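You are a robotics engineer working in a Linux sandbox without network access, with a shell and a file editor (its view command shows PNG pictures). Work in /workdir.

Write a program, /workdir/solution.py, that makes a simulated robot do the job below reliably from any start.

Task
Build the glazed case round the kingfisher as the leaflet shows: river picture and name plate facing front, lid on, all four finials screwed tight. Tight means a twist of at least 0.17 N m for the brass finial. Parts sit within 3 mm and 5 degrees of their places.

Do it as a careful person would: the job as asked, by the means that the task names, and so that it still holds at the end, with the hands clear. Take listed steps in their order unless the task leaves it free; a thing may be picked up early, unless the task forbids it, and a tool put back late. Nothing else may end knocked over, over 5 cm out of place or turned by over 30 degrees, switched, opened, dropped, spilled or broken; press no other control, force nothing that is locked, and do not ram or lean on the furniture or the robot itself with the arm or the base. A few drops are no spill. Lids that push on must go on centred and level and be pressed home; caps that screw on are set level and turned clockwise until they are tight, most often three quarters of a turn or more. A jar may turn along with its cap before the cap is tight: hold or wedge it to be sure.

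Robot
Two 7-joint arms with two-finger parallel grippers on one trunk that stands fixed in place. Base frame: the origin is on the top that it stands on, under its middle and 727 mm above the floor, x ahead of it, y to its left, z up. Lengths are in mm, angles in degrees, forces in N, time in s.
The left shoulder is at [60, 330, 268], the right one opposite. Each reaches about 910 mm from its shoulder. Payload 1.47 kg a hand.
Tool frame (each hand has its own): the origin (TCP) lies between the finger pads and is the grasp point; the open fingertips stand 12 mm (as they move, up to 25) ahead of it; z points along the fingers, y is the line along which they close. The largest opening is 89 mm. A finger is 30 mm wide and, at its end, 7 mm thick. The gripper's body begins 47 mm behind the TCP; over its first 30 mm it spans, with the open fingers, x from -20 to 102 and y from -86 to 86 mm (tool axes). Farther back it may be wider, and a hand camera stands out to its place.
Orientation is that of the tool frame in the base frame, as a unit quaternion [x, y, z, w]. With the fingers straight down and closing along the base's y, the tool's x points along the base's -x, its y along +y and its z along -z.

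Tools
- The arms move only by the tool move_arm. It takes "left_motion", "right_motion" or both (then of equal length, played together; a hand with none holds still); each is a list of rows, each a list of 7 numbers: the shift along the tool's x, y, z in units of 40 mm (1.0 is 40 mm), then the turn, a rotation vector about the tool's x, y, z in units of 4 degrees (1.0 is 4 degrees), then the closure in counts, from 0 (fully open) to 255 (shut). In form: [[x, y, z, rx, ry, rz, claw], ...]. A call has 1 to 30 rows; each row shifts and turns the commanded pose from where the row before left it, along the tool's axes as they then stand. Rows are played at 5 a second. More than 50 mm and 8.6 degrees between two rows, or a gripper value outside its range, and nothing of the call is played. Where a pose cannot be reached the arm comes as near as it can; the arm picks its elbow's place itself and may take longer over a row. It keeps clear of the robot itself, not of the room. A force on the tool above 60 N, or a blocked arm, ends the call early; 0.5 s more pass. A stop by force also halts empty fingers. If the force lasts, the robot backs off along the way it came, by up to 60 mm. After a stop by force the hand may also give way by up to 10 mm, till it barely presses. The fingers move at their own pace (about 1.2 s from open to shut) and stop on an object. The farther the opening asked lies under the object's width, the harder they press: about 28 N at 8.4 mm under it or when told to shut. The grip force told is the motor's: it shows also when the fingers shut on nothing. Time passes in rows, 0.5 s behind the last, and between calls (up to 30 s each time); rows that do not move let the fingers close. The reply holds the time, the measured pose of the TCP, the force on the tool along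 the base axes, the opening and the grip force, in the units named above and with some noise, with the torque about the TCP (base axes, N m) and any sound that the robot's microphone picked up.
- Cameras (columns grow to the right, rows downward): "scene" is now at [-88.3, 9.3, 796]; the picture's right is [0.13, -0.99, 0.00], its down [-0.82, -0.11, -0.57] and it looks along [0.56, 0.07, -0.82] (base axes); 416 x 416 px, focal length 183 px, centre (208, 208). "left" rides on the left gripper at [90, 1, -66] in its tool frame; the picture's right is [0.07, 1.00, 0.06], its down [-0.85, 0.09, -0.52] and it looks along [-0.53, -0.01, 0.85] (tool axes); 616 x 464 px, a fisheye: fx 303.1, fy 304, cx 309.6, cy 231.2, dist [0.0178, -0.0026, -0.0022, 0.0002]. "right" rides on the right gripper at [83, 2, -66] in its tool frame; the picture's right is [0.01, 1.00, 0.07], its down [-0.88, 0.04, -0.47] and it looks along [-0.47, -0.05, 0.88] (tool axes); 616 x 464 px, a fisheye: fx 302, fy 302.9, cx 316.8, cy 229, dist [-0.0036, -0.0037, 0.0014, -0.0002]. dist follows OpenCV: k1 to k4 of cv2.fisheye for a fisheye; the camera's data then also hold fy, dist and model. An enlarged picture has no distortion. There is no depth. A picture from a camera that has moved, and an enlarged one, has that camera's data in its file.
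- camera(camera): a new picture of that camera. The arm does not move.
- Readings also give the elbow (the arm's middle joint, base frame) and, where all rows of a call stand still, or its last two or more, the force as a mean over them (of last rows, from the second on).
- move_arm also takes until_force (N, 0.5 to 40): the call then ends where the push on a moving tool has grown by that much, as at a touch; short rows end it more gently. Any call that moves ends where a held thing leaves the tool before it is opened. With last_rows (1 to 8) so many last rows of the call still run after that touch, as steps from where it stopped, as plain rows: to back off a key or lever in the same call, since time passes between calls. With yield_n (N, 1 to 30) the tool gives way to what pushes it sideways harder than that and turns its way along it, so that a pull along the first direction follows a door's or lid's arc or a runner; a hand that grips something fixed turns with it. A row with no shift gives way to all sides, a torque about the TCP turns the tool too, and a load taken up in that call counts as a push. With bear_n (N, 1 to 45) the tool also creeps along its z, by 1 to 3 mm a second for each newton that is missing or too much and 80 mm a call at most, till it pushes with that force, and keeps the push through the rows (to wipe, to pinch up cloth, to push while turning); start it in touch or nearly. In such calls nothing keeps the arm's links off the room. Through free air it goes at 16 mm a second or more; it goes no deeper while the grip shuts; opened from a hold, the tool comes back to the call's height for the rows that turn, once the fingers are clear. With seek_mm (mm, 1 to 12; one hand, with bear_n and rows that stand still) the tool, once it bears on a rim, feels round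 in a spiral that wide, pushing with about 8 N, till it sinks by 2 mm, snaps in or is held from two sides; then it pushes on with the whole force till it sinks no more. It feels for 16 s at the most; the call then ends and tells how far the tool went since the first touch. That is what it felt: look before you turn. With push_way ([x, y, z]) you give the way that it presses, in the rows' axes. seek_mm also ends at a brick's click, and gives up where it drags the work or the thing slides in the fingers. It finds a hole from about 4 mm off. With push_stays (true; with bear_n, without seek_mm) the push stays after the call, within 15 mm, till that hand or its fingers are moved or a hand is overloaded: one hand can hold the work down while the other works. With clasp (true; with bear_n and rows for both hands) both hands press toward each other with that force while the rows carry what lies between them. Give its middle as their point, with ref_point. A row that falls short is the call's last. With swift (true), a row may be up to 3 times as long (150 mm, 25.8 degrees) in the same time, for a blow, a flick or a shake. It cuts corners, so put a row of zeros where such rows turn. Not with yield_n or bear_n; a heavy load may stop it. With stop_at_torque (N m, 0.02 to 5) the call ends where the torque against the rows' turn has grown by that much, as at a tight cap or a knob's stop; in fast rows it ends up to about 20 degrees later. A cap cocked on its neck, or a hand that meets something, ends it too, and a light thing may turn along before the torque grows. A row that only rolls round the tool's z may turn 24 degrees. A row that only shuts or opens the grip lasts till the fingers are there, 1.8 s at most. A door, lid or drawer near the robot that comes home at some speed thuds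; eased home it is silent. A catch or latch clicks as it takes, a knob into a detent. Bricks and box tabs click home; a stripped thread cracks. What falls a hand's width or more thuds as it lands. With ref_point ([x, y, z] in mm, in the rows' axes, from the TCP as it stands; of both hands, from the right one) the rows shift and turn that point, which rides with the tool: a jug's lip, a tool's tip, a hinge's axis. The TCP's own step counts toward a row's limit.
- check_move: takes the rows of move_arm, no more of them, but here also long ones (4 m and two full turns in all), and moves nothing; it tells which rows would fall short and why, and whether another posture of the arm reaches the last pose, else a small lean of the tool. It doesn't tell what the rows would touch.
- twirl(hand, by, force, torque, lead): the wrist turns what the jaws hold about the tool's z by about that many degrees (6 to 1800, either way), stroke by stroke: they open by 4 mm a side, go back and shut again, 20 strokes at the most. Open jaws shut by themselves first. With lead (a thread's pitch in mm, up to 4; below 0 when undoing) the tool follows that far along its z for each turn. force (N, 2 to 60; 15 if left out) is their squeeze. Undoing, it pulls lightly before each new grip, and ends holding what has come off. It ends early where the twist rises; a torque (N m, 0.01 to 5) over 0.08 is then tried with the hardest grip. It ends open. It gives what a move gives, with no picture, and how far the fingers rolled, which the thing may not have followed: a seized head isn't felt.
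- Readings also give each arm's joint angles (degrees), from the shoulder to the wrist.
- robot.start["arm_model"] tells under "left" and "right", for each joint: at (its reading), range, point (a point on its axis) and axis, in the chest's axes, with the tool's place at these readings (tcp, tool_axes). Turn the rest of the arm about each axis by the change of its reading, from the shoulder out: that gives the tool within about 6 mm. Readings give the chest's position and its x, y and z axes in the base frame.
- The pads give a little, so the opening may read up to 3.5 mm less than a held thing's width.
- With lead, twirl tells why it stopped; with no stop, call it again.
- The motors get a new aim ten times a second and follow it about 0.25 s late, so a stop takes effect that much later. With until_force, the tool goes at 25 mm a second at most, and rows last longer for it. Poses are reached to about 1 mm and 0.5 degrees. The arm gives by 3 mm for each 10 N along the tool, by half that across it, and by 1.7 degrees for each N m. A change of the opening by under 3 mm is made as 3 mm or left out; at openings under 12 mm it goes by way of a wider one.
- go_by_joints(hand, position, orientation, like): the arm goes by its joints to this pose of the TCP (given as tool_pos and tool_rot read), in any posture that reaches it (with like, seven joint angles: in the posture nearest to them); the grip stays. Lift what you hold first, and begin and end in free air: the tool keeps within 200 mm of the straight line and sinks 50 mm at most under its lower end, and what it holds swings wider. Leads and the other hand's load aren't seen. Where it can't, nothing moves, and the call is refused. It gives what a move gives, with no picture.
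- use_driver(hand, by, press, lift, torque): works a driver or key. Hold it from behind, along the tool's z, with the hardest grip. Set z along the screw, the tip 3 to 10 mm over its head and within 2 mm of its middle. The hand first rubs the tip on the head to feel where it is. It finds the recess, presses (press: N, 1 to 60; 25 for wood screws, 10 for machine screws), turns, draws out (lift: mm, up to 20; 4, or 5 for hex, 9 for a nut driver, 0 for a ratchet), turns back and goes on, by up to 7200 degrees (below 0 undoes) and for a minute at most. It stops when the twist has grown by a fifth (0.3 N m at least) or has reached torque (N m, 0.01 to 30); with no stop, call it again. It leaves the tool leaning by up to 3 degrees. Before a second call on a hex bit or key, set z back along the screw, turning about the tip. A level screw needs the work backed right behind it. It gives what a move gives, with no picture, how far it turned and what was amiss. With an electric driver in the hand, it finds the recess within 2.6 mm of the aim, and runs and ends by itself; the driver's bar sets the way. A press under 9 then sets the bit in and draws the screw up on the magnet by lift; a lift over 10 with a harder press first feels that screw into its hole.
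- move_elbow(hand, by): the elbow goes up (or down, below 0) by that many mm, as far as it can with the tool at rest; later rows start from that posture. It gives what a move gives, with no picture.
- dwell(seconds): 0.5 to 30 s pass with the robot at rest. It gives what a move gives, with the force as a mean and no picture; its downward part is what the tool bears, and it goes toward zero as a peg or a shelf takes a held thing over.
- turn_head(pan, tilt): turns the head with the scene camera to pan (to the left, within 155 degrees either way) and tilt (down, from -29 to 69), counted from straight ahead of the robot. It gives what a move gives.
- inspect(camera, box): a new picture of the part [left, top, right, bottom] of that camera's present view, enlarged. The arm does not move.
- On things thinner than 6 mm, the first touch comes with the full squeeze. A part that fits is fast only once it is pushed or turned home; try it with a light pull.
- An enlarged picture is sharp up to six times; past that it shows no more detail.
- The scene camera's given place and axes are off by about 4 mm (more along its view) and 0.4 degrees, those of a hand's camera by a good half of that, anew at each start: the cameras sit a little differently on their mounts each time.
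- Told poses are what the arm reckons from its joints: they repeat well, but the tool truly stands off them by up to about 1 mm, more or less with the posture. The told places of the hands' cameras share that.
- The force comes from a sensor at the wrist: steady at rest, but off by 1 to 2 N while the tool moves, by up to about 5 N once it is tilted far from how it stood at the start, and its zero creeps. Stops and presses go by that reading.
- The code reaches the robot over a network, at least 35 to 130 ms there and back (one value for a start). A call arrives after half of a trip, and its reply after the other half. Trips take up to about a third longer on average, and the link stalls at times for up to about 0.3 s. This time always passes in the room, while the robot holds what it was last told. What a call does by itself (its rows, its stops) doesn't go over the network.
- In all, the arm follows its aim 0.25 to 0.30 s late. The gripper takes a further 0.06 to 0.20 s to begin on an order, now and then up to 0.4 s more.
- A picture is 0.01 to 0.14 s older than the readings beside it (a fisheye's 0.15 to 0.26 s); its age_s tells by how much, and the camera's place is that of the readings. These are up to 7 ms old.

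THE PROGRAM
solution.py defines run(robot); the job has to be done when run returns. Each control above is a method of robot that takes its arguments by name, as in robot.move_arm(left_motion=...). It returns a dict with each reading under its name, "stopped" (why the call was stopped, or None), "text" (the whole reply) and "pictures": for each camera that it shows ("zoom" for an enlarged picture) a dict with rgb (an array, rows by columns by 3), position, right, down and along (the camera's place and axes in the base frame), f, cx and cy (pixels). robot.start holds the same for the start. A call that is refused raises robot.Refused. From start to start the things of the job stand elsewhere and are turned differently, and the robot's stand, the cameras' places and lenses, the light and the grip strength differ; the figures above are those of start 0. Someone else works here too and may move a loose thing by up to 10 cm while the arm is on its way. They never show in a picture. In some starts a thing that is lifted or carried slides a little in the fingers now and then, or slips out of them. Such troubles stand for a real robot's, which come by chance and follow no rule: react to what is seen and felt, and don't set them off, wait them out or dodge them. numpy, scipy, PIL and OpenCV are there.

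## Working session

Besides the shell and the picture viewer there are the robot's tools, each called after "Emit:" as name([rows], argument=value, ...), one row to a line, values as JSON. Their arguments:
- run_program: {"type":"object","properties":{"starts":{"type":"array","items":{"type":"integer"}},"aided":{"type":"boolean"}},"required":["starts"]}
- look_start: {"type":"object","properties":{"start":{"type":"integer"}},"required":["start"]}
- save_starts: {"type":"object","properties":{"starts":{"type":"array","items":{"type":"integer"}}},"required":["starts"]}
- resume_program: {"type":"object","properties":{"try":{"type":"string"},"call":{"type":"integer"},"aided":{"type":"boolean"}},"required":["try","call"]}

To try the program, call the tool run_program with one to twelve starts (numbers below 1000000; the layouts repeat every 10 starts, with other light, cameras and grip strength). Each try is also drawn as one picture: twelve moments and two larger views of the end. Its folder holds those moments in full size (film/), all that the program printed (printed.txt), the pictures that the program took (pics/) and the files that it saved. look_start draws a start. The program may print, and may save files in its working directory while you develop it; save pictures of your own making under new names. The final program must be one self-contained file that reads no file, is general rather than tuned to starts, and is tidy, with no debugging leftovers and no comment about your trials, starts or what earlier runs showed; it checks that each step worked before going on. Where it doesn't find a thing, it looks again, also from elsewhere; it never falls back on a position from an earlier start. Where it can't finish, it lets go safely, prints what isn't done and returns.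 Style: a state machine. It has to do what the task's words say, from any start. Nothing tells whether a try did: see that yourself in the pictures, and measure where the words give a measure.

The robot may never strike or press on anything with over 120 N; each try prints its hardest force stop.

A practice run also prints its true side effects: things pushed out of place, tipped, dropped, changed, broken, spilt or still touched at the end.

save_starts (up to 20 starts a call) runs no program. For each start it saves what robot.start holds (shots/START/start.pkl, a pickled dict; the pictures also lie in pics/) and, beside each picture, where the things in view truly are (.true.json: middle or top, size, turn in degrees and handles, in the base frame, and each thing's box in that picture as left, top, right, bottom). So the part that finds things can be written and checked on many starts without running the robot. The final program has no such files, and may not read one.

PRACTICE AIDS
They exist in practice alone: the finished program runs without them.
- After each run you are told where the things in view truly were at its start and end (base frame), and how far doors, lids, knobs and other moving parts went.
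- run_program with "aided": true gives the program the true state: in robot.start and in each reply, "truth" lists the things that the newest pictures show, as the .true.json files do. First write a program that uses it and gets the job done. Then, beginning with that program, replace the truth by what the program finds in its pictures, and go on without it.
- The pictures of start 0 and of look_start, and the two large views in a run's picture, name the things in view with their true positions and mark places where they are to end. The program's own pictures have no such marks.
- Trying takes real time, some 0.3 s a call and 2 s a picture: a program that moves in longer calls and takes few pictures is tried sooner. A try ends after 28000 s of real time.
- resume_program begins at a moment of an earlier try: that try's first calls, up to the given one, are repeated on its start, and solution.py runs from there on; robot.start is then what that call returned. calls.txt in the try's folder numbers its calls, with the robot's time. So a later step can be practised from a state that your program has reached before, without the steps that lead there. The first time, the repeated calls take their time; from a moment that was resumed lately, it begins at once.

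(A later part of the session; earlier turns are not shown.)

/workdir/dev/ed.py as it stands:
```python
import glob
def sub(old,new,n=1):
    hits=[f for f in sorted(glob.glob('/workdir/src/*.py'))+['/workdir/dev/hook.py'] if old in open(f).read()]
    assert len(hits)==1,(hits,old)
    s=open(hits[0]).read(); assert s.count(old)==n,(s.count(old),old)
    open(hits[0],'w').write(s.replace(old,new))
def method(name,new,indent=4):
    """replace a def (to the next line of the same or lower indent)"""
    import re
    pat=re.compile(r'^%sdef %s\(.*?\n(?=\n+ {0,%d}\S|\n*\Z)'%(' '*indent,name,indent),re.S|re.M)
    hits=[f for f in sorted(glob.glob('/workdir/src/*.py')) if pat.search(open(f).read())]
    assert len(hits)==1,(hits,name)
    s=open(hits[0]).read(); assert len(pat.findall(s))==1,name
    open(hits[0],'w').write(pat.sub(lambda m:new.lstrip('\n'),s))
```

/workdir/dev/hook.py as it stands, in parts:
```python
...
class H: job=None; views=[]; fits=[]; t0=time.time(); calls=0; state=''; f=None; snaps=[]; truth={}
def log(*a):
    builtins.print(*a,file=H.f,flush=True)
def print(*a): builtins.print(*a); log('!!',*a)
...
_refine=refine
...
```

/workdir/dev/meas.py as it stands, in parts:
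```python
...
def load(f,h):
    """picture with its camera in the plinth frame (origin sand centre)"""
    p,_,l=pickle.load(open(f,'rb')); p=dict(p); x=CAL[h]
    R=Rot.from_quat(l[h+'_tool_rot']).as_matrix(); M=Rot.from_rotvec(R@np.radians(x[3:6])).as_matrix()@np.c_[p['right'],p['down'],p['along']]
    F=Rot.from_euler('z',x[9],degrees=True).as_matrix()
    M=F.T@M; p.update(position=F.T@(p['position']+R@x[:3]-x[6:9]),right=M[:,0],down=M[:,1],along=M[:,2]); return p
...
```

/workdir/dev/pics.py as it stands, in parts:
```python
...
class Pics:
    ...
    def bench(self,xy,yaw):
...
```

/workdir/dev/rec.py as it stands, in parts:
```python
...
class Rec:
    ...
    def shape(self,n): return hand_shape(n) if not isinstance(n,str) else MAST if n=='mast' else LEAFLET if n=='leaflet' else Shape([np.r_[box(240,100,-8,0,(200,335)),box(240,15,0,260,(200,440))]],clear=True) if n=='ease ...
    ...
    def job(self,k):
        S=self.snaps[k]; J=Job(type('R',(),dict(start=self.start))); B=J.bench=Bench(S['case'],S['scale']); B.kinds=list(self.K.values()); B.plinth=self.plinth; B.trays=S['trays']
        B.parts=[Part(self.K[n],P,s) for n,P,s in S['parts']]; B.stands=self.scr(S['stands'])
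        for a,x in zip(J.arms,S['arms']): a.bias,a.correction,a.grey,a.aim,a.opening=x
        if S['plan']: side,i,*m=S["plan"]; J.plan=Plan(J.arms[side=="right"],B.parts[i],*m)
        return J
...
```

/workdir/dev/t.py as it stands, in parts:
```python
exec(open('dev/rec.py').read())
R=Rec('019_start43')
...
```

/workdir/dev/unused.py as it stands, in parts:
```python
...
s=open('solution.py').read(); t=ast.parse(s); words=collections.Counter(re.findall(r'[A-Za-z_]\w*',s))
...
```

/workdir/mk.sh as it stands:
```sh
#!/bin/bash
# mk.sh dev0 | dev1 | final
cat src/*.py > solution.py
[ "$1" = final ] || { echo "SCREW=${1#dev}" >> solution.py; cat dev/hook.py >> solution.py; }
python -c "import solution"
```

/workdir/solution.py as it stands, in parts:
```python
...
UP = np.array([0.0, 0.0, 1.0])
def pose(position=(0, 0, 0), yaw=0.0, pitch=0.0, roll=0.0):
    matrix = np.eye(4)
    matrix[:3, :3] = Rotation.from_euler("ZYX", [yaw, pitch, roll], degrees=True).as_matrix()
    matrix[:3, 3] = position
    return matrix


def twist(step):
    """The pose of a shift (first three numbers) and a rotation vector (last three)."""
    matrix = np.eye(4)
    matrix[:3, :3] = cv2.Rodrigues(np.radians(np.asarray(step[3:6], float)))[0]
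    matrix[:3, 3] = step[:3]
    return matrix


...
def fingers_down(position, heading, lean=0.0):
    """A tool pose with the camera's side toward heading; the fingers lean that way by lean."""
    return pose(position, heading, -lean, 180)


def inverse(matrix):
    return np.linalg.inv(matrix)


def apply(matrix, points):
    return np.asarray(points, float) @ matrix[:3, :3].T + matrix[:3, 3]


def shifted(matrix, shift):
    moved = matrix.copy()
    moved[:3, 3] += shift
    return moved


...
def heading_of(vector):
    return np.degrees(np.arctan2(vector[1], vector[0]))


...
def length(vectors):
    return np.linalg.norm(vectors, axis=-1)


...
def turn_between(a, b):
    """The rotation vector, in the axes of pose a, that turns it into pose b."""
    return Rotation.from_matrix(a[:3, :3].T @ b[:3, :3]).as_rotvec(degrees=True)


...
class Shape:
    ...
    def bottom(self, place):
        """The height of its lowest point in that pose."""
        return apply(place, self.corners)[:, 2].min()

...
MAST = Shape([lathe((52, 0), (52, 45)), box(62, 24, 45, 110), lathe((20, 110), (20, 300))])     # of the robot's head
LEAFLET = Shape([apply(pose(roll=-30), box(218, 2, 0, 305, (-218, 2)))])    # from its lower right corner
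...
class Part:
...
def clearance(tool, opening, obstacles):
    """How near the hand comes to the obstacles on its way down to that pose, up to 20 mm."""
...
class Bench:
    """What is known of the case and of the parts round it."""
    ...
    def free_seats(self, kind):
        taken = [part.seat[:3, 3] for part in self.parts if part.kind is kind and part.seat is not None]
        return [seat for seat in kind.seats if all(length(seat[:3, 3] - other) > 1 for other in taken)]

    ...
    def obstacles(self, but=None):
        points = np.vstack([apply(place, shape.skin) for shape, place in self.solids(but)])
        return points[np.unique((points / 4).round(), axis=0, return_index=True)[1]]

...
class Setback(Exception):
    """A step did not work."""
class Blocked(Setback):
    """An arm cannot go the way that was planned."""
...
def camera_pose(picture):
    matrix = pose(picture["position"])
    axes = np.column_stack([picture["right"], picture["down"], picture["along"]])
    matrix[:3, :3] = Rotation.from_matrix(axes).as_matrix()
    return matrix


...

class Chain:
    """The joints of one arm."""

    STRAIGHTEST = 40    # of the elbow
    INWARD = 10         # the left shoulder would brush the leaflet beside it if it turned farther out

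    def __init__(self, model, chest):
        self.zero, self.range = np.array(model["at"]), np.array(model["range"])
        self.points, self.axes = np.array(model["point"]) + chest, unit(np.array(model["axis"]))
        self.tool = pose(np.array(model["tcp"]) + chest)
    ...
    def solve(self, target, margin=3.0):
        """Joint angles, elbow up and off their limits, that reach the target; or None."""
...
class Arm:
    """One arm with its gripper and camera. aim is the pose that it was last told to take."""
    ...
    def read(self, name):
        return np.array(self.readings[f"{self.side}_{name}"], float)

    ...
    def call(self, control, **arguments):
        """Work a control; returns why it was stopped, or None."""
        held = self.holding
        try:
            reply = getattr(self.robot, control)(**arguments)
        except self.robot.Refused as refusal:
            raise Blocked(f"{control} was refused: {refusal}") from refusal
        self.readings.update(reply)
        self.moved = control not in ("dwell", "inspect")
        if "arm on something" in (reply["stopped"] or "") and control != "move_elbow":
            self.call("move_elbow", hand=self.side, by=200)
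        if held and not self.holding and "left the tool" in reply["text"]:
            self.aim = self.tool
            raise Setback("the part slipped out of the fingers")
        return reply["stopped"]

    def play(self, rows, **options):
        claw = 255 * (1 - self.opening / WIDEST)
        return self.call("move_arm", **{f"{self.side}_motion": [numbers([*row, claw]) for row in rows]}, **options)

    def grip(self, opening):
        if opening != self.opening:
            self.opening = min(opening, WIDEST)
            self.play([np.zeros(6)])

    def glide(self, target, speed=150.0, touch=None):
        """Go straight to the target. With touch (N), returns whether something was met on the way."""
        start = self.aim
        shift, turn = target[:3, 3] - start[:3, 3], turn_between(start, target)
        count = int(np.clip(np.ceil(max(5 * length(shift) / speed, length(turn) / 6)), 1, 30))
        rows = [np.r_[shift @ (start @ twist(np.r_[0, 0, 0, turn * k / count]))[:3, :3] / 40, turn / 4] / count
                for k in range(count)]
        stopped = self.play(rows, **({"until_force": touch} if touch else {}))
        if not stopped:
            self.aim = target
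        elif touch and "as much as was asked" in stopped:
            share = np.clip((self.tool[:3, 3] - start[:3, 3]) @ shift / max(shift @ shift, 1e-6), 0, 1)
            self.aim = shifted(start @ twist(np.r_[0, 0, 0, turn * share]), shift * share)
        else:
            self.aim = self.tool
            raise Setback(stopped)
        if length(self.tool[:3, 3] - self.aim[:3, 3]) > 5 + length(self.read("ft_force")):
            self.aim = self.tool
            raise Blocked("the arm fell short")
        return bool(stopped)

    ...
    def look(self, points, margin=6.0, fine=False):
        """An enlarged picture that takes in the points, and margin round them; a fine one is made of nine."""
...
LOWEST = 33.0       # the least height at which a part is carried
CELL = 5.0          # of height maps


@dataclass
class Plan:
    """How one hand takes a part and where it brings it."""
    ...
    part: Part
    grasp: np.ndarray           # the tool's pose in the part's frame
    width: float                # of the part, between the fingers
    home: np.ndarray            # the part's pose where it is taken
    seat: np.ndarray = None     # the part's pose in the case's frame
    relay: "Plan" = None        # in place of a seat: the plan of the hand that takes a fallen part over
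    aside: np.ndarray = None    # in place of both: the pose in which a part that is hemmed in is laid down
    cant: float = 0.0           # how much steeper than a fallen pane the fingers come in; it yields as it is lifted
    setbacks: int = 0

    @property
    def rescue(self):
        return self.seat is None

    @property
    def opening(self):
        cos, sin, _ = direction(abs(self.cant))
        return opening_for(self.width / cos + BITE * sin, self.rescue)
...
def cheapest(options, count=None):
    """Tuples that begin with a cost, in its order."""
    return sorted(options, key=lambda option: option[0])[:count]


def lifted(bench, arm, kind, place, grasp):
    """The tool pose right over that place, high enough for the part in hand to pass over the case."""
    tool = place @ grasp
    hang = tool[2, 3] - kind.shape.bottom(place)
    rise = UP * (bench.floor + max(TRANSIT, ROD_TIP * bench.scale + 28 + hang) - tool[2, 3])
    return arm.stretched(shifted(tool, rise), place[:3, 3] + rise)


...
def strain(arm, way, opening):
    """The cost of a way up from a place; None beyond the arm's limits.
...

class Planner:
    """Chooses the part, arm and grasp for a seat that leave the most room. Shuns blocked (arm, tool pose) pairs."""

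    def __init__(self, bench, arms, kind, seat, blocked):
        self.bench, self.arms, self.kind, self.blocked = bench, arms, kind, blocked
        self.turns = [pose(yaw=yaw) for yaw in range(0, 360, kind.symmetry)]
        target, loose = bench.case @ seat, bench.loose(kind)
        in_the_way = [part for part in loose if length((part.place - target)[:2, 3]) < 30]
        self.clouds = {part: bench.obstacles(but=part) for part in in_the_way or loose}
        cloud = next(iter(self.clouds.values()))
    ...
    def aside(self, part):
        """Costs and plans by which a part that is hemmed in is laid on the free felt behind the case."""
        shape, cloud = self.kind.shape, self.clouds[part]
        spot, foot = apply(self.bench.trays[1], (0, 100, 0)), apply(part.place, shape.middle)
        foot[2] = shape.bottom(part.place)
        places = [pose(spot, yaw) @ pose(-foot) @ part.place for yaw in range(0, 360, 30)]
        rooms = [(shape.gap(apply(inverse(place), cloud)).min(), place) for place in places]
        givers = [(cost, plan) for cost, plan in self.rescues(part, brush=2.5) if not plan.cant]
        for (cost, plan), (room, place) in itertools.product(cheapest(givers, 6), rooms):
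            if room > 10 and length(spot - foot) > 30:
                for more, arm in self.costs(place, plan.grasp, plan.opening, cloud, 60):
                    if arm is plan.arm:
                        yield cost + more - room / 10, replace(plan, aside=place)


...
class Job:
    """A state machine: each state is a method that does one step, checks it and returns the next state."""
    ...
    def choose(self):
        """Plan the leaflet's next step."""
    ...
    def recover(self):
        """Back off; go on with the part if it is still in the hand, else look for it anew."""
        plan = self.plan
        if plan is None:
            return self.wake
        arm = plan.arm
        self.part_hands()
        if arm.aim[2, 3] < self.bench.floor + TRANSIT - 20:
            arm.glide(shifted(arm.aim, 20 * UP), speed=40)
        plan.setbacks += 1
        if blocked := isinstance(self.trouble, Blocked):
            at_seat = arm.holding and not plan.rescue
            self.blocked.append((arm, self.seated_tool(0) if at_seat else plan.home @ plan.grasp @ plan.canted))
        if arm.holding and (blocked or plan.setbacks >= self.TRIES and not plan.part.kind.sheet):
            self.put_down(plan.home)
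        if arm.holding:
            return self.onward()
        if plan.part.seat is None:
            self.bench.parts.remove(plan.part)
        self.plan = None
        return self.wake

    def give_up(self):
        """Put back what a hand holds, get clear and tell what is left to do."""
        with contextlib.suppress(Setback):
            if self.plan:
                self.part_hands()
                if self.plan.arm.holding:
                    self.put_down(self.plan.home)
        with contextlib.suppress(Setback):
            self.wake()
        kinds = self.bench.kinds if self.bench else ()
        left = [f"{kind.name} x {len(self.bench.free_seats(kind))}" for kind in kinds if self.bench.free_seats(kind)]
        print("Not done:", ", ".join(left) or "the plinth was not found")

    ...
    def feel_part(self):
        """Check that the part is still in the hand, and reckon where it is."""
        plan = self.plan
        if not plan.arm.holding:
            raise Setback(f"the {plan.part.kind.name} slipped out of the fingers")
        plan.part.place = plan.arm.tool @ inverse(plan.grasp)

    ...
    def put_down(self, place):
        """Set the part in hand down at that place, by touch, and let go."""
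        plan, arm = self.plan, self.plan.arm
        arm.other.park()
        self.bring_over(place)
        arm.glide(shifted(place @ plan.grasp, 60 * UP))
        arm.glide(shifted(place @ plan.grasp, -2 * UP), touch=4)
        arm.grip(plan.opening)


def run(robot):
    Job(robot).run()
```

```bash
cd /workdir && python - <<'E'
exec(open('dev/ed.py').read())
sub('''            self.aim = self.tool
            raise Setback(stopped)
        if length(self.tool''','''            self.aim = self.tool
            raise Blocked(stopped) if "arm on something" in stopped else Setback(stopped)
        if length(self.tool''')
sub('''CELL = 5.0          # of height maps
''','''CELL = 5.0          # of height maps
FELT = (0, 100, 0)  # a free spot of the tray, behind the case
''')
sub('''    setbacks: int = 0
''','''    refuges: object = None      # yields the places to set the part down that have not been tried
    setbacks: int = 0
''')
sub('''class Planner:
''','''def resting_places(bench, plan):
    """Poses in which the hand has reach and room to set its part down: where it took it, else on the free felt.

    A part that swivels in the fingers may go back turned; its peg is square.
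    """
    arm, kind, spot = plan.arm, plan.part.kind, apply(bench.trays[1], FELT)
    yaws = (0, 90, -90, 180) if kind.swivel and not plan.rescue else [0]
    places = [(abs(yaw) / 45, plan.home @ pose(yaw=yaw)) for yaw in yaws]
    for yaw in range(0, 360, 90):
        place = fingers_down(spot, heading_of(bench.trays[1][:, 0]) + yaw) @ inverse(plan.grasp)
        foot = np.r_[apply(place, kind.shape.middle)[:2], kind.shape.bottom(place)]
        places.append((100 + yaw % 180, shifted(place, spot - foot)))
    cloud, options = bench.obstacles(but=plan.part), []
    for cost, place in places:
        tool = place @ plan.grasp
        more = strain(arm, (tool, shifted(tool, 60 * UP), lifted(bench, arm, kind, place, plan.grasp)), plan.opening)
        if more is not None and clearance(tool, plan.opening, cloud) > -3:
            options.append((cost + more, place))
    yield from (place for _, place in cheapest(options))


class Planner:
''')
sub('''spot, foot = apply(self.bench.trays[1], (0, 100, 0)),''','''spot, foot = apply(self.bench.trays[1], FELT),''')
sub('''not plan.part.kind.sheet):
            self.put_down(plan.home)
''','''not plan.part.kind.sheet):
            self.put_back()
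''')
sub('''                    self.put_down(self.plan.home)
''','''                    self.put_back()
''')
sub('''        arm.glide(shifted(place @ plan.grasp, -2 * UP), touch=4)
        arm.grip(plan.opening)
''','''        arm.glide(shifted(place @ plan.grasp, -2 * UP), touch=4)
        arm.grip(plan.opening)

    def put_back(self):
        """Set the part in hand down at the best resting place that the arm gets to; none is tried twice."""
        plan = self.plan
        plan.refuges = plan.refuges or resting_places(self.bench, plan)
        for place in plan.refuges:
            with contextlib.suppress(Blocked):
                self.put_down(place)
                break
''')
E
./mk.sh final; python dev/unused.py; awk 'length>120' solution.py
cat > /tmp/c192.py <<'E'
exec(open('dev/rec.py').read())
from multiprocessing import Pool
def one(n):
    R=Rec(n); k=next(k for k in range(len(R.snaps)) if len(R.snaps[k]['parts'])==17); J=R.job(k); B=J.bench; out=[]
    def names(p): return ','.join('F' if length((Q-p.home)[:2,3])>1 else '%d'%round(heading_of((inverse(p.home)@Q)[:,0])) for Q in resting_places(B,p))
    while J.choose()==J.approach:
        p=J.plan; out.append(p.part.kind.name[:3]+':'+names(p))
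        if p.part.kind.swivel:
            for tip in (-45,-30,30,45,55):
                pv=pose((0,0,55)); q=replace(p,grasp=pv@pose(pitch=tip)@inverse(pv)@p.grasp); t=B.case@p.seat@q.grasp; j=p.arm.chain.solve(t)
                out.append('[%d seat %.0f %s: %s]'%(tip,clearance(t,p.width,B.obstacles(p.part)),None if j is None else j[[0,1,3]].round().astype(int).tolist(),names(q)))
        p.part.seat=p.seat; p.part.place=B.case@p.seat
    return n[-3:]+' '+' '.join(out)
with Pool(4) as P:
    for l in P.map(one,['045_start150','047_start171','047_start172','046_start163','047_start165','046_start156','046_start157','047_start168','045_start159']): print(l)
E
time python /tmp/c192.py
```

```text
fn run
150 nam:0,F,F,F peb:0,F,F,F ree:0,F,F,F kin:0,-90,180,F,F,F [-45 seat -7 [52, 39, 95]: -90,F,F,F] [-30 seat -6 [47, 31, 101]: -90,F,F,F] [30 seat 2 [25, 24, 107]: 0,90,180,F,F,F] [45 seat -6 [19, 29, 103]: 90,0,F,F,F] [55 seat -12 [15, 33, 99]: 90,F,F,F] pil:0,F,F,F pil:0,F,F,F pil:0,F,F,F pil:0,F,F,F bac:0,F,F,F wid:0,F,F,F nar:0,F,F,F nar:0,F,F,F lid:0,F,F fin:0,F,F fin:0,F,F fin:0,F,F fin:0,F,F
171 nam:0,F,F,F peb:0,F,F,F ree:0,F,F,F kin:0,-90,180,90,F,F,F [-45 seat -6 [61, 26, 115]: -90,F,F,F] [-30 seat -5 [55, 20, 118]: -90,F,F,F] [30 seat 2 [32, 21, 110]: 90,180,0,F,F,F] [45 seat -6 [26, 28, 103]: 90,F,F,F] [55 seat -11 [23, 33, 97]: 90,F,F,F] pil:0,F,F,F pil:0,F,F,F pil:0,F,F,F pil:0,F,F,F bac:0,F,F,F wid:0,F,F,F nar:0,F,F,F nar:0,F,F,F lid:0,F,F fin:0,F,F fin:0,F,F fin:0,F,F fin:0,F,F
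172 nam:0,F,F,F peb:0,F,F,F ree:0,F,F,F kin:0,-90,180,F,F,F [-45 seat -7 [54, 42, 90]: -90,F,F,F] [-30 seat -6 [49, 35, 95]: -90,F,F,F] [30 seat 2 [27, 30, 99]: 90,180,0,F,F,F] [45 seat -6 [22, 34, 94]: 90,F,F,F] [55 seat -12 [18, 38, 90]: 90,F,F,F] pil:0,F,F,F pil:0,F,F,F pil:0,F,F,F pil:0,F,F,F bac:0,F,F,F wid:0,F,F,F nar:0,F,F,F nar:0,F,F,F lid:0,F,F fin:0,F,F fin:0,F,F fin:0,F,F fin:0,F,F
163 nam:0,F,F,F peb:0,F,F,F ree:0,F,F,F kin:0,-90,180,90,F,F,F [-45 seat -5 [59, 25, 118]: -90,F,F,F] [-30 seat -5 [53, 18, 121]: -90,F,F,F] [30 seat 2 [29, 19, 114]: 90,0,180,F,F,F] [45 seat -6 [23, 26, 106]: 90,F,F,F] [55 seat -11 [20, 31, 101]: 90,F,F,F] pil:0,F,F,F pil:0,F,F,F pil:0,F,F,F pil:0,F,F,F bac:0,F,F,F wid:0,F,F,F nar:0,F,F,F nar:0,F,F,F lid:0,F,F fin:0,F,F fin:0,F,F fin:0,F,F fin:0,F,F
165 nam:0,F,F,F peb:0,F,F,F ree:0,F,F,F kin:0,-90,90,180,F,F,F [-45 seat -7 [59, 23, 121]: -90,F,F,F] [-30 seat -7 [53, 15, 125]: -90,180,F,F,F] [30 seat 2 [28, 12, 123]: 0,-90,90,180,F,F,F] [45 seat -6 [21, 18, 117]: 0,90,F,F,F] [55 seat -12 [17, 24, 113]: 90,0,F,F,F] pil:0,F,F,F pil:0,F,F,F pil:0,F,F,F pil:0,F,F,F bac:0,F,F,F wid:0,F,F,F nar:0,F,F,F nar:0,F,F,F lid:0,F,F fin:0,F,F fin:0,F,F fin:0,F,F fin:0,F,F
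156 nam:0,F,F,F peb:0,F,F,F ree:0,F,F,F kin:0,-90,180,90,F,F,F [-45 seat -6 [62, 28, 113]: -90,F,F,F] [-30 seat -6 [56, 21, 117]: -90,F,F,F] [30 seat 2 [33, 20, 113]: 0,90,180,-90,F,F,F] [45 seat -6 [27, 26, 106]: 90,0,F,F,F] [55 seat -12 [23, 31, 101]: 90,F,F,F] pil:0,F,F,F pil:0,F,F,F pil:0,F,F,F pil:0,F,F,F bac:0,F,F,F wid:0,F,F,F nar:0,F,F,F nar:0,F,F,F lid:0,F,F fin:0,F,F fin:0,F,F fin:0,F,F fin:0,F,F
157 nam:0,F,F,F peb:0,F,F,F ree:0,F,F,F kin:0,-90,90,180,F,F,F [-45 seat -7 [60, 25, 117]: -90,F,F,F] [-30 seat -7 [54, 18, 121]: -90,180,F,F,F] [30 seat 2 [29, 16, 119]: 0,90,180,-90,F,F,F] [45 seat -6 [23, 22, 113]: 90,0,F,F,F] [55 seat -12 [19, 27, 108]: 90,0,F,F,F] pil:0,F,F,F pil:0,F,F,F pil:0,F,F,F pil:0,F,F,F bac:0,F,F,F wid:0,F,F,F nar:0,F,F,F nar:0,F,F,F lid:0,F,F fin:0,F,F fin:0,F,F fin:0,F,F fin:0,F,F
168 nam:0,F,F,F peb:0,F,F,F ree:0,F,F,F kin:0,-90,90,180,F,F,F [-45 seat -7 [59, 31, 107]: -90,F,F,F] [-30 seat -7 [53, 24, 112]: -90,F,F,F] [30 seat 3 [30, 20, 113]: 0,90,-90,F,F,F] [45 seat -6 [24, 25, 108]: 90,0,F,F,F] [55 seat -13 [20, 30, 103]: 90,F,F,F] pil:0,F,F,F pil:0,F,F,F pil:0,F,F,F pil:0,F,F,F bac:0,F,F,F wid:0,F,F,F nar:0,F,F,F nar:0,F,F,F lid:0,F,F fin:0,F,F fin:0,F,F fin:0,F,F fin:0,F,F
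159 nam:0,F,F,F,F peb:0,F,F,F ree:0,F,F,F kin:0,-90,180,F,F,F [-45 seat -6 [43, 39, 95]: 180,F,F,F] [-30 seat -6 [38, 30, 103]: -90,180,F,F,F] [30 seat 2 [15, 17, 118]: 0,-90,180,F,F,F] [45 seat -6 [10, 20, 116]: 0,F,F,F] [55 seat -12 [10, 24, 114]: 90,0,F,F,F] pil:0,F,F,F pil:0,F,F,F pil:0,F,F,F,F pil:0,F,F,F,F bac:0,F,F,F,F wid:0,F,F,F,F nar:0,F,F,F nar:0,F,F,F,F lid:0,F,F fin:0,F,F fin:0,F,F fin:0,F,F fin:0,F,F
real	8m21.486s
user	15m48.811s
sys	0m1.969s
```

```bash
cd /workdir && ./mk.sh dev0 && cat >> solution.py <<'E'

def run(robot):
    H.f=open('log.txt','w'); H.views=[];H.fits=[];H.snaps=[];H.truth={};H.calls=0;H.t0=time.time()
    S0=pickle.load(open('/workdir/shots/192/start.pkl','rb')); S=pickle.load(open('/tmp/s192.pkl','rb')); cal=pickle.load(open('/workdir/runs/052_start192/cal.pkl','rb'))[0]
    robot.start.update({k:v for k,v in S0.items() if k not in robot.start or k=='pictures'})
    J=H.job=Job(robot); B=J.bench=Bench(S['case'],S['scale']); B.trays=S['trays']; K={k.name:k for k in B.kinds}; J.surveys=1
    for a in J.arms:
        T=pose(S0[a.side+'_tool_pos']); T[:3,:3]=Rotation.from_quat(S0[a.side+'_tool_rot']).as_matrix(); a.mount=inverse(T)@camera_pose(S0['pictures'][a.side])
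        a.bias,a.correction,a.grey=(cal[a.side][k] for k in('bias','corr','grey')); a.aim=a.tool
    B.parts=[Part(K[n],P,s) for n,P,s in S['parts']]; B.stands=[(MAST if n=='mast' else LEAFLET if n=='leaflet' else K[n[6:]].stand,P) for n,P in S['stands']]
    side,i,*m=S["plan"]; p=J.plan=Plan(J.arms[side=="right"],B.parts[i],*m); p.arm.opening=0
    print('joints',p.arm.read('joint angles'),p.arm.read('elbow'),p.arm.tool[:3,3],p.arm.width,'leaflet',apply(B.stands[1][1],LEAFLET.corners).round().tolist())
    wake=J.wake
    def first():
        J.wake=wake; J.feel_part(); v=p.arm.look(apply(p.part.place,p.part.kind.shape.corners),25)
        q=[_refine([v],p.part.kind.shape,p.arm.tool@inverse(g),(2,.8,2,2,3,2),5,(),.4,p.arm.tool@pose(15*UP))[1] for g in (p.grasp,S['g0'])]; print('tipped, upright',q)
        if np.nan_to_num(q[1])>np.nan_to_num(q[0]): p.grasp=S['g0']; p.home=p.home@pose(yaw=90)
        J.trouble=Blocked('x'); return J.recover
    J.wake=first; choose=J.choose
    def ch(): return choose() if B.free_seats(K['kingfisher']) else J.finish
    J.choose=ch
    try: J.run()
    except Exception: print(traceback.format_exc()[-900:])
    print('sim %.0f real %.0f'%(J.readings['time'],time.time()-H.t0),'press',J.readings.get('hardest press of base, trunk or arm so far'))
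E
python -c "import solution"
```

```text
(no output)
```

Emit:
save_starts(starts=[192])

```text
shots/192: start.pkl, pics/000_scene.true.json, pics/000_right.true.json, pics/000_left.true.json
```

Emit:
resume_program(try="052_start192", call=298)

```text
start 192: the program ran to its end; ended at 586 s after 206 calls; force stops 0; side effects: none; picture: runs/054_start192/film.png
truly, at the start (base frame, mm): case plinth middle [535.0, -4.0, 88.0], turned 54.0 degrees; grooved pillar middle [451.0, -179.0, 64.0], turned -118.0 degrees; grooved pillar middle [418.0, -217.0, 64.0], turned 58.0 degrees; grooved pillar middle [422.0, -136.0, 64.0], turned 148.0 degrees; grooved pillar middle [386.0, -184.0, 64.0], turned 119.0 degrees; painted backdrop middle [342.0, -106.0, 66.0], turned 54.0 degrees; narrow pane middle [257.0, -222.0, 66.0], turned 54.0 degrees; narrow pane middle [317.0, -266.0, 66.0], turned 54.0 degrees; wide pane middle [264.0, -94.0, 66.0], turned 54.0 degrees; kingfisher middle [684.0, 100.0, 63.0], turned 54.0 degrees; reed tuft middle [736.0, 171.0, 53.0], turned 17.0 degrees; river pebble middle [775.0, 224.0, 20.0], turned 2.0 degrees; kingfisher name plate middle [385.0, -311.0, 19.0], turned -126.0 degrees; case lid middle [581.0, 275.0, 24.0], turned 54.0 degrees; brass finial middle [628.0, 126.0, 14.0], turned -109.0 degrees; brass finial middle [659.0, 172.0, 14.0], turned -97.0 degrees
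truly, at the end (base frame, mm): case plinth middle [535.0, -4.0, 88.0], turned 54.0 degrees; grooved pillar middle [451.0, -179.0, 64.0], turned -118.0 degrees; grooved pillar middle [418.0, -217.0, 64.0], turned 58.0 degrees; grooved pillar middle [422.0, -136.0, 64.0], turned 148.0 degrees; grooved pillar middle [386.0, -184.0, 64.0], turned 119.0 degrees; painted backdrop middle [342.0, -105.0, 66.0], turned 54.0 degrees; narrow pane middle [256.0, -222.0, 66.0], turned 54.0 degrees; narrow pane middle [316.0, -266.0, 66.0], turned 54.0 degrees; wide pane middle [264.0, -94.0, 66.0], turned 54.0 degrees; kingfisher middle [527.0, -2.0, 82.0], turned 54.0 degrees; reed tuft middle [542.0, 53.0, 75.0], turned 132.0 degrees; river pebble middle [515.0, -38.0, 42.0], turned -80.0 degrees; kingfisher name plate middle [587.0, -42.0, 42.0], turned 54.0 degrees; case lid middle [581.0, 275.0, 24.0], turned 54.0 degrees; brass finial middle [628.0, 126.0, 14.0], turned -109.0 degrees; brass finial middle [659.0, 172.0, 14.0], turned -97.0 degrees
joints [ 9.  55.9 -5.  36.1 32.5 97.8 59.3] [329.  292.2 388.9] [693.2 126.  229. ] 30.4 leaflet [[324.0, 168.0, -5.0], [201.0, 258.0, 259.0], [321.0, 170.0, -7.0], [199.0, 260.0, 257.0], [584.0, 518.0, -4.0], [461.0, 609.0, 260.0], [581.0, 520.0, -6.0], [458.0, 611.0, 258.0]]
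PRESS 51 N call 1 left inspect  [ 9.  55.9 -5.  36.1 32.5 97.8 59.3] [-16.8 -24.1  -1.3 115.8  -0.4  88.5   0.6]
tipped, upright [np.float64(0.6640128204242829), nan]
PRESS 65 N call 3 left move_elbow recover [  8.6  57.5  -4.3  29.9  32.2 101.3  61.6] [-16.8 -24.1  -1.3 115.7  -0.4  88.5   0.6]
recover: stopped in row 3 (left hand): the arm was blocked (upper arm on something outside); the commanded pose is now the measured one
PRESS 67 N call 5 left move_elbow recover [  8.6  57.4  -4.3  29.6  32.2 101.4  61.8] [-16.8 -24.1  -1.3 115.7  -0.4  88.5   0.6]
recover: stopped in row 2 (left hand): the arm was blocked (upper arm on something outside); the commanded pose is now the measured one
PRESS 70 N call 7 left move_elbow recover [  8.5  58.1  -3.7  27.2  31.9 102.4  62.6] [-16.8 -24.1  -1.3 115.7  -0.4  88.5   0.6]
recover: stopped in row 3 (left hand): the arm was blocked (upper arm on something outside); the commanded pose is now the measured one
recover: stopped in row 2 (left hand): the arm was blocked (upper arm on something outside); the commanded pose is now the measured one
recover: stopped in row 2 (left hand): the arm was blocked (upper arm on something outside); the commanded pose is now the measured one
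recover: stopped in row 2 (left hand): the arm was blocked (upper arm on something outside); the commanded pose is now the measured one
The case is built and all four finials are tight.
sim 586 real 428 press 70 N
```

```bash
cd /workdir && grep -v '^    #\|^  fit' runs/054_start192/log.txt | cut -c1-110 | tail -n 22; python - <<'E'
exec(open('dev/ed.py').read())
sub('''class Chain:
''','''def rows_between(start, target, speed):
    """The rows, without the closure, of a straight move from one tool pose to another."""
    shift, turn = target[:3, 3] - start[:3, 3], turn_between(start, target)
    count = int(np.clip(np.ceil(max(5 * length(shift) / speed, length(turn) / 6)), 1, 30))
    return [np.r_[shift @ (start @ twist(np.r_[0, 0, 0, turn * k / count]))[:3, :3] / 40, turn / 4] / count
            for k in range(count)]


class Chain:
''')
sub('''        count = int(np.clip(np.ceil(max(5 * length(shift) / speed, length(turn) / 6)), 1, 30))
        rows = [np.r_[shift @ (start @ twist(np.r_[0, 0, 0, turn * k / count]))[:3, :3] / 40, turn / 4] / count
                for k in range(count)]
        stopped = self.play(rows, **({"until_force": touch} if touch else {}))
''','''        stopped = self.play(rows_between(start, target, speed), **({"until_force": touch} if touch else {}))
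''')
sub('''        else:
            self.aim = self.tool
            raise Blocked(stopped) if "arm on something" in stopped else Setback(stopped)
''','''        elif "arm on something" in stopped:
            self.aim = self.tool if self.play(rows_between(self.tool, start, speed / 2)) else start
            raise Blocked(stopped)
        else:
            self.aim = self.tool
            raise Setback(stopped)
''')
sub('''        """Go straight to the target. With touch (N), returns whether something was met on the way."""
''','''        """Go straight to the target, or back if the arm is blocked. With touch (N), returns whether it met a thing."""
''')
E
./mk.sh final; python dev/unused.py; awk 'length>120' solution.py; diff -r /tmp/src_052 src | grep -c '^[<>]'; grep -n "open(\|pickle\|truth" solution.py; sed -n '/def glide/,/def grope/p' solution.py
python - <<'E'
import pickle,numpy as np, solution as s
class R:
    start=pickle.load(open('shots/192/start.pkl','rb')); Refused=KeyError; log=[]
    def move_arm(self,left_motion,**k):
        T=a.tool; first=not self.log; rows=left_motion[:len(left_motion)//2] if first else left_motion
        for r in rows: T=T@s.twist(np.r_[np.array(r[:3])*40,np.array(r[3:6])*4])
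        self.log.append(len(rows))
        return dict(left_tool_pos=T[:3,3],left_tool_rot=s.Rotation.from_matrix(T[:3,:3]).as_quat(),text='',stopped='the arm was blocked (upper arm on something outside)' if first else None)
    def move_elbow(self,**k): return dict(text='',stopped=None)
r=R(); a=s.Arm(r,'left',dict(r.start)); T0=a.aim.copy(); T1=T0@s.pose((50,80,120),30,20)
try: a.glide(T1)
except s.Blocked as e: print('blocked',r.log,np.abs(a.tool-T0).max(),np.abs(a.aim-T0).max())
a.glide(T1); print(np.abs(a.tool-T1).max())
E
rm -rf /tmp/src_055; cp -r src /tmp/src_055
```

```text
!! recover: stopped in row 2 (left hand): the arm was blocked (upper arm on something outside); the commanded 
RECOVER kingfisher #11 t 397 real 22
!! recover: stopped in row 2 (left hand): the arm was blocked (upper arm on something outside); the commanded 
RECOVER kingfisher #13 t 400 real 27
WAKE  #18 t 409 real 48
SURVEY  #20 t 415 real 54
   [('lid', 252, 121, 8, 0), ('bac', -196, 84, 3, 3), ('wid', -233, 153, 5, 3), ('nar', -341, 9, 5, 3), ('nar'
CHOOSE  #167 t 492 real 283
  plan left kingfisher lean 12 room 20.0 14.6 [11.2  0.  35.4] 
APPROACH kingfisher #167 t 492 real 283
PICK kingfisher #174 t 531 real 325
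LIFT kingfisher #176 t 536 real 333
CARRY kingfisher #181 t 555 real 368
ALIGN kingfisher #184 t 562 real 380
INSERT kingfisher #195 t 571 real 402
PRESS kingfisher #197 t 574 real 409
  height -0.3
RELEASE kingfisher #197 t 574 real 409
VERIFY kingfisher #200 t 578 real 416
FINISH kingfisher #204 t 579 real 421
!! The case is built and all four finials are tight.
!! sim 586 real 428 press 70 N
fn run
56
    def glide(self, target, speed=150.0, touch=None):
        """Go straight to the target, or back if the arm is blocked. With touch (N), returns whether it met a thing."""
        start = self.aim
        shift, turn = target[:3, 3] - start[:3, 3], turn_between(start, target)
        stopped = self.play(rows_between(start, target, speed), **({"until_force": touch} if touch else {}))
        if not stopped:
            self.aim = target
        elif touch and "as much as was asked" in stopped:
            share = np.clip((self.tool[:3, 3] - start[:3, 3]) @ shift / max(shift @ shift, 1e-6), 0, 1)
            self.aim = shifted(start @ twist(np.r_[0, 0, 0, turn * share]), shift * share)
        elif "arm on something" in stopped:
            self.aim = self.tool if self.play(rows_between(self.tool, start, speed / 2)) else start
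            raise Blocked(stopped)
        else:
            self.aim = self.tool
            raise Setback(stopped)
        if length(self.tool[:3, 3] - self.aim[:3, 3]) > 5 + length(self.read("ft_force")):
            self.aim = self.tool
            raise Blocked("the arm fell short")
        return bool(stopped)

    def grope(self, target):
blocked [3, 6] 3.410605131648481e-13 0.0
2.8421709430404007e-13
```

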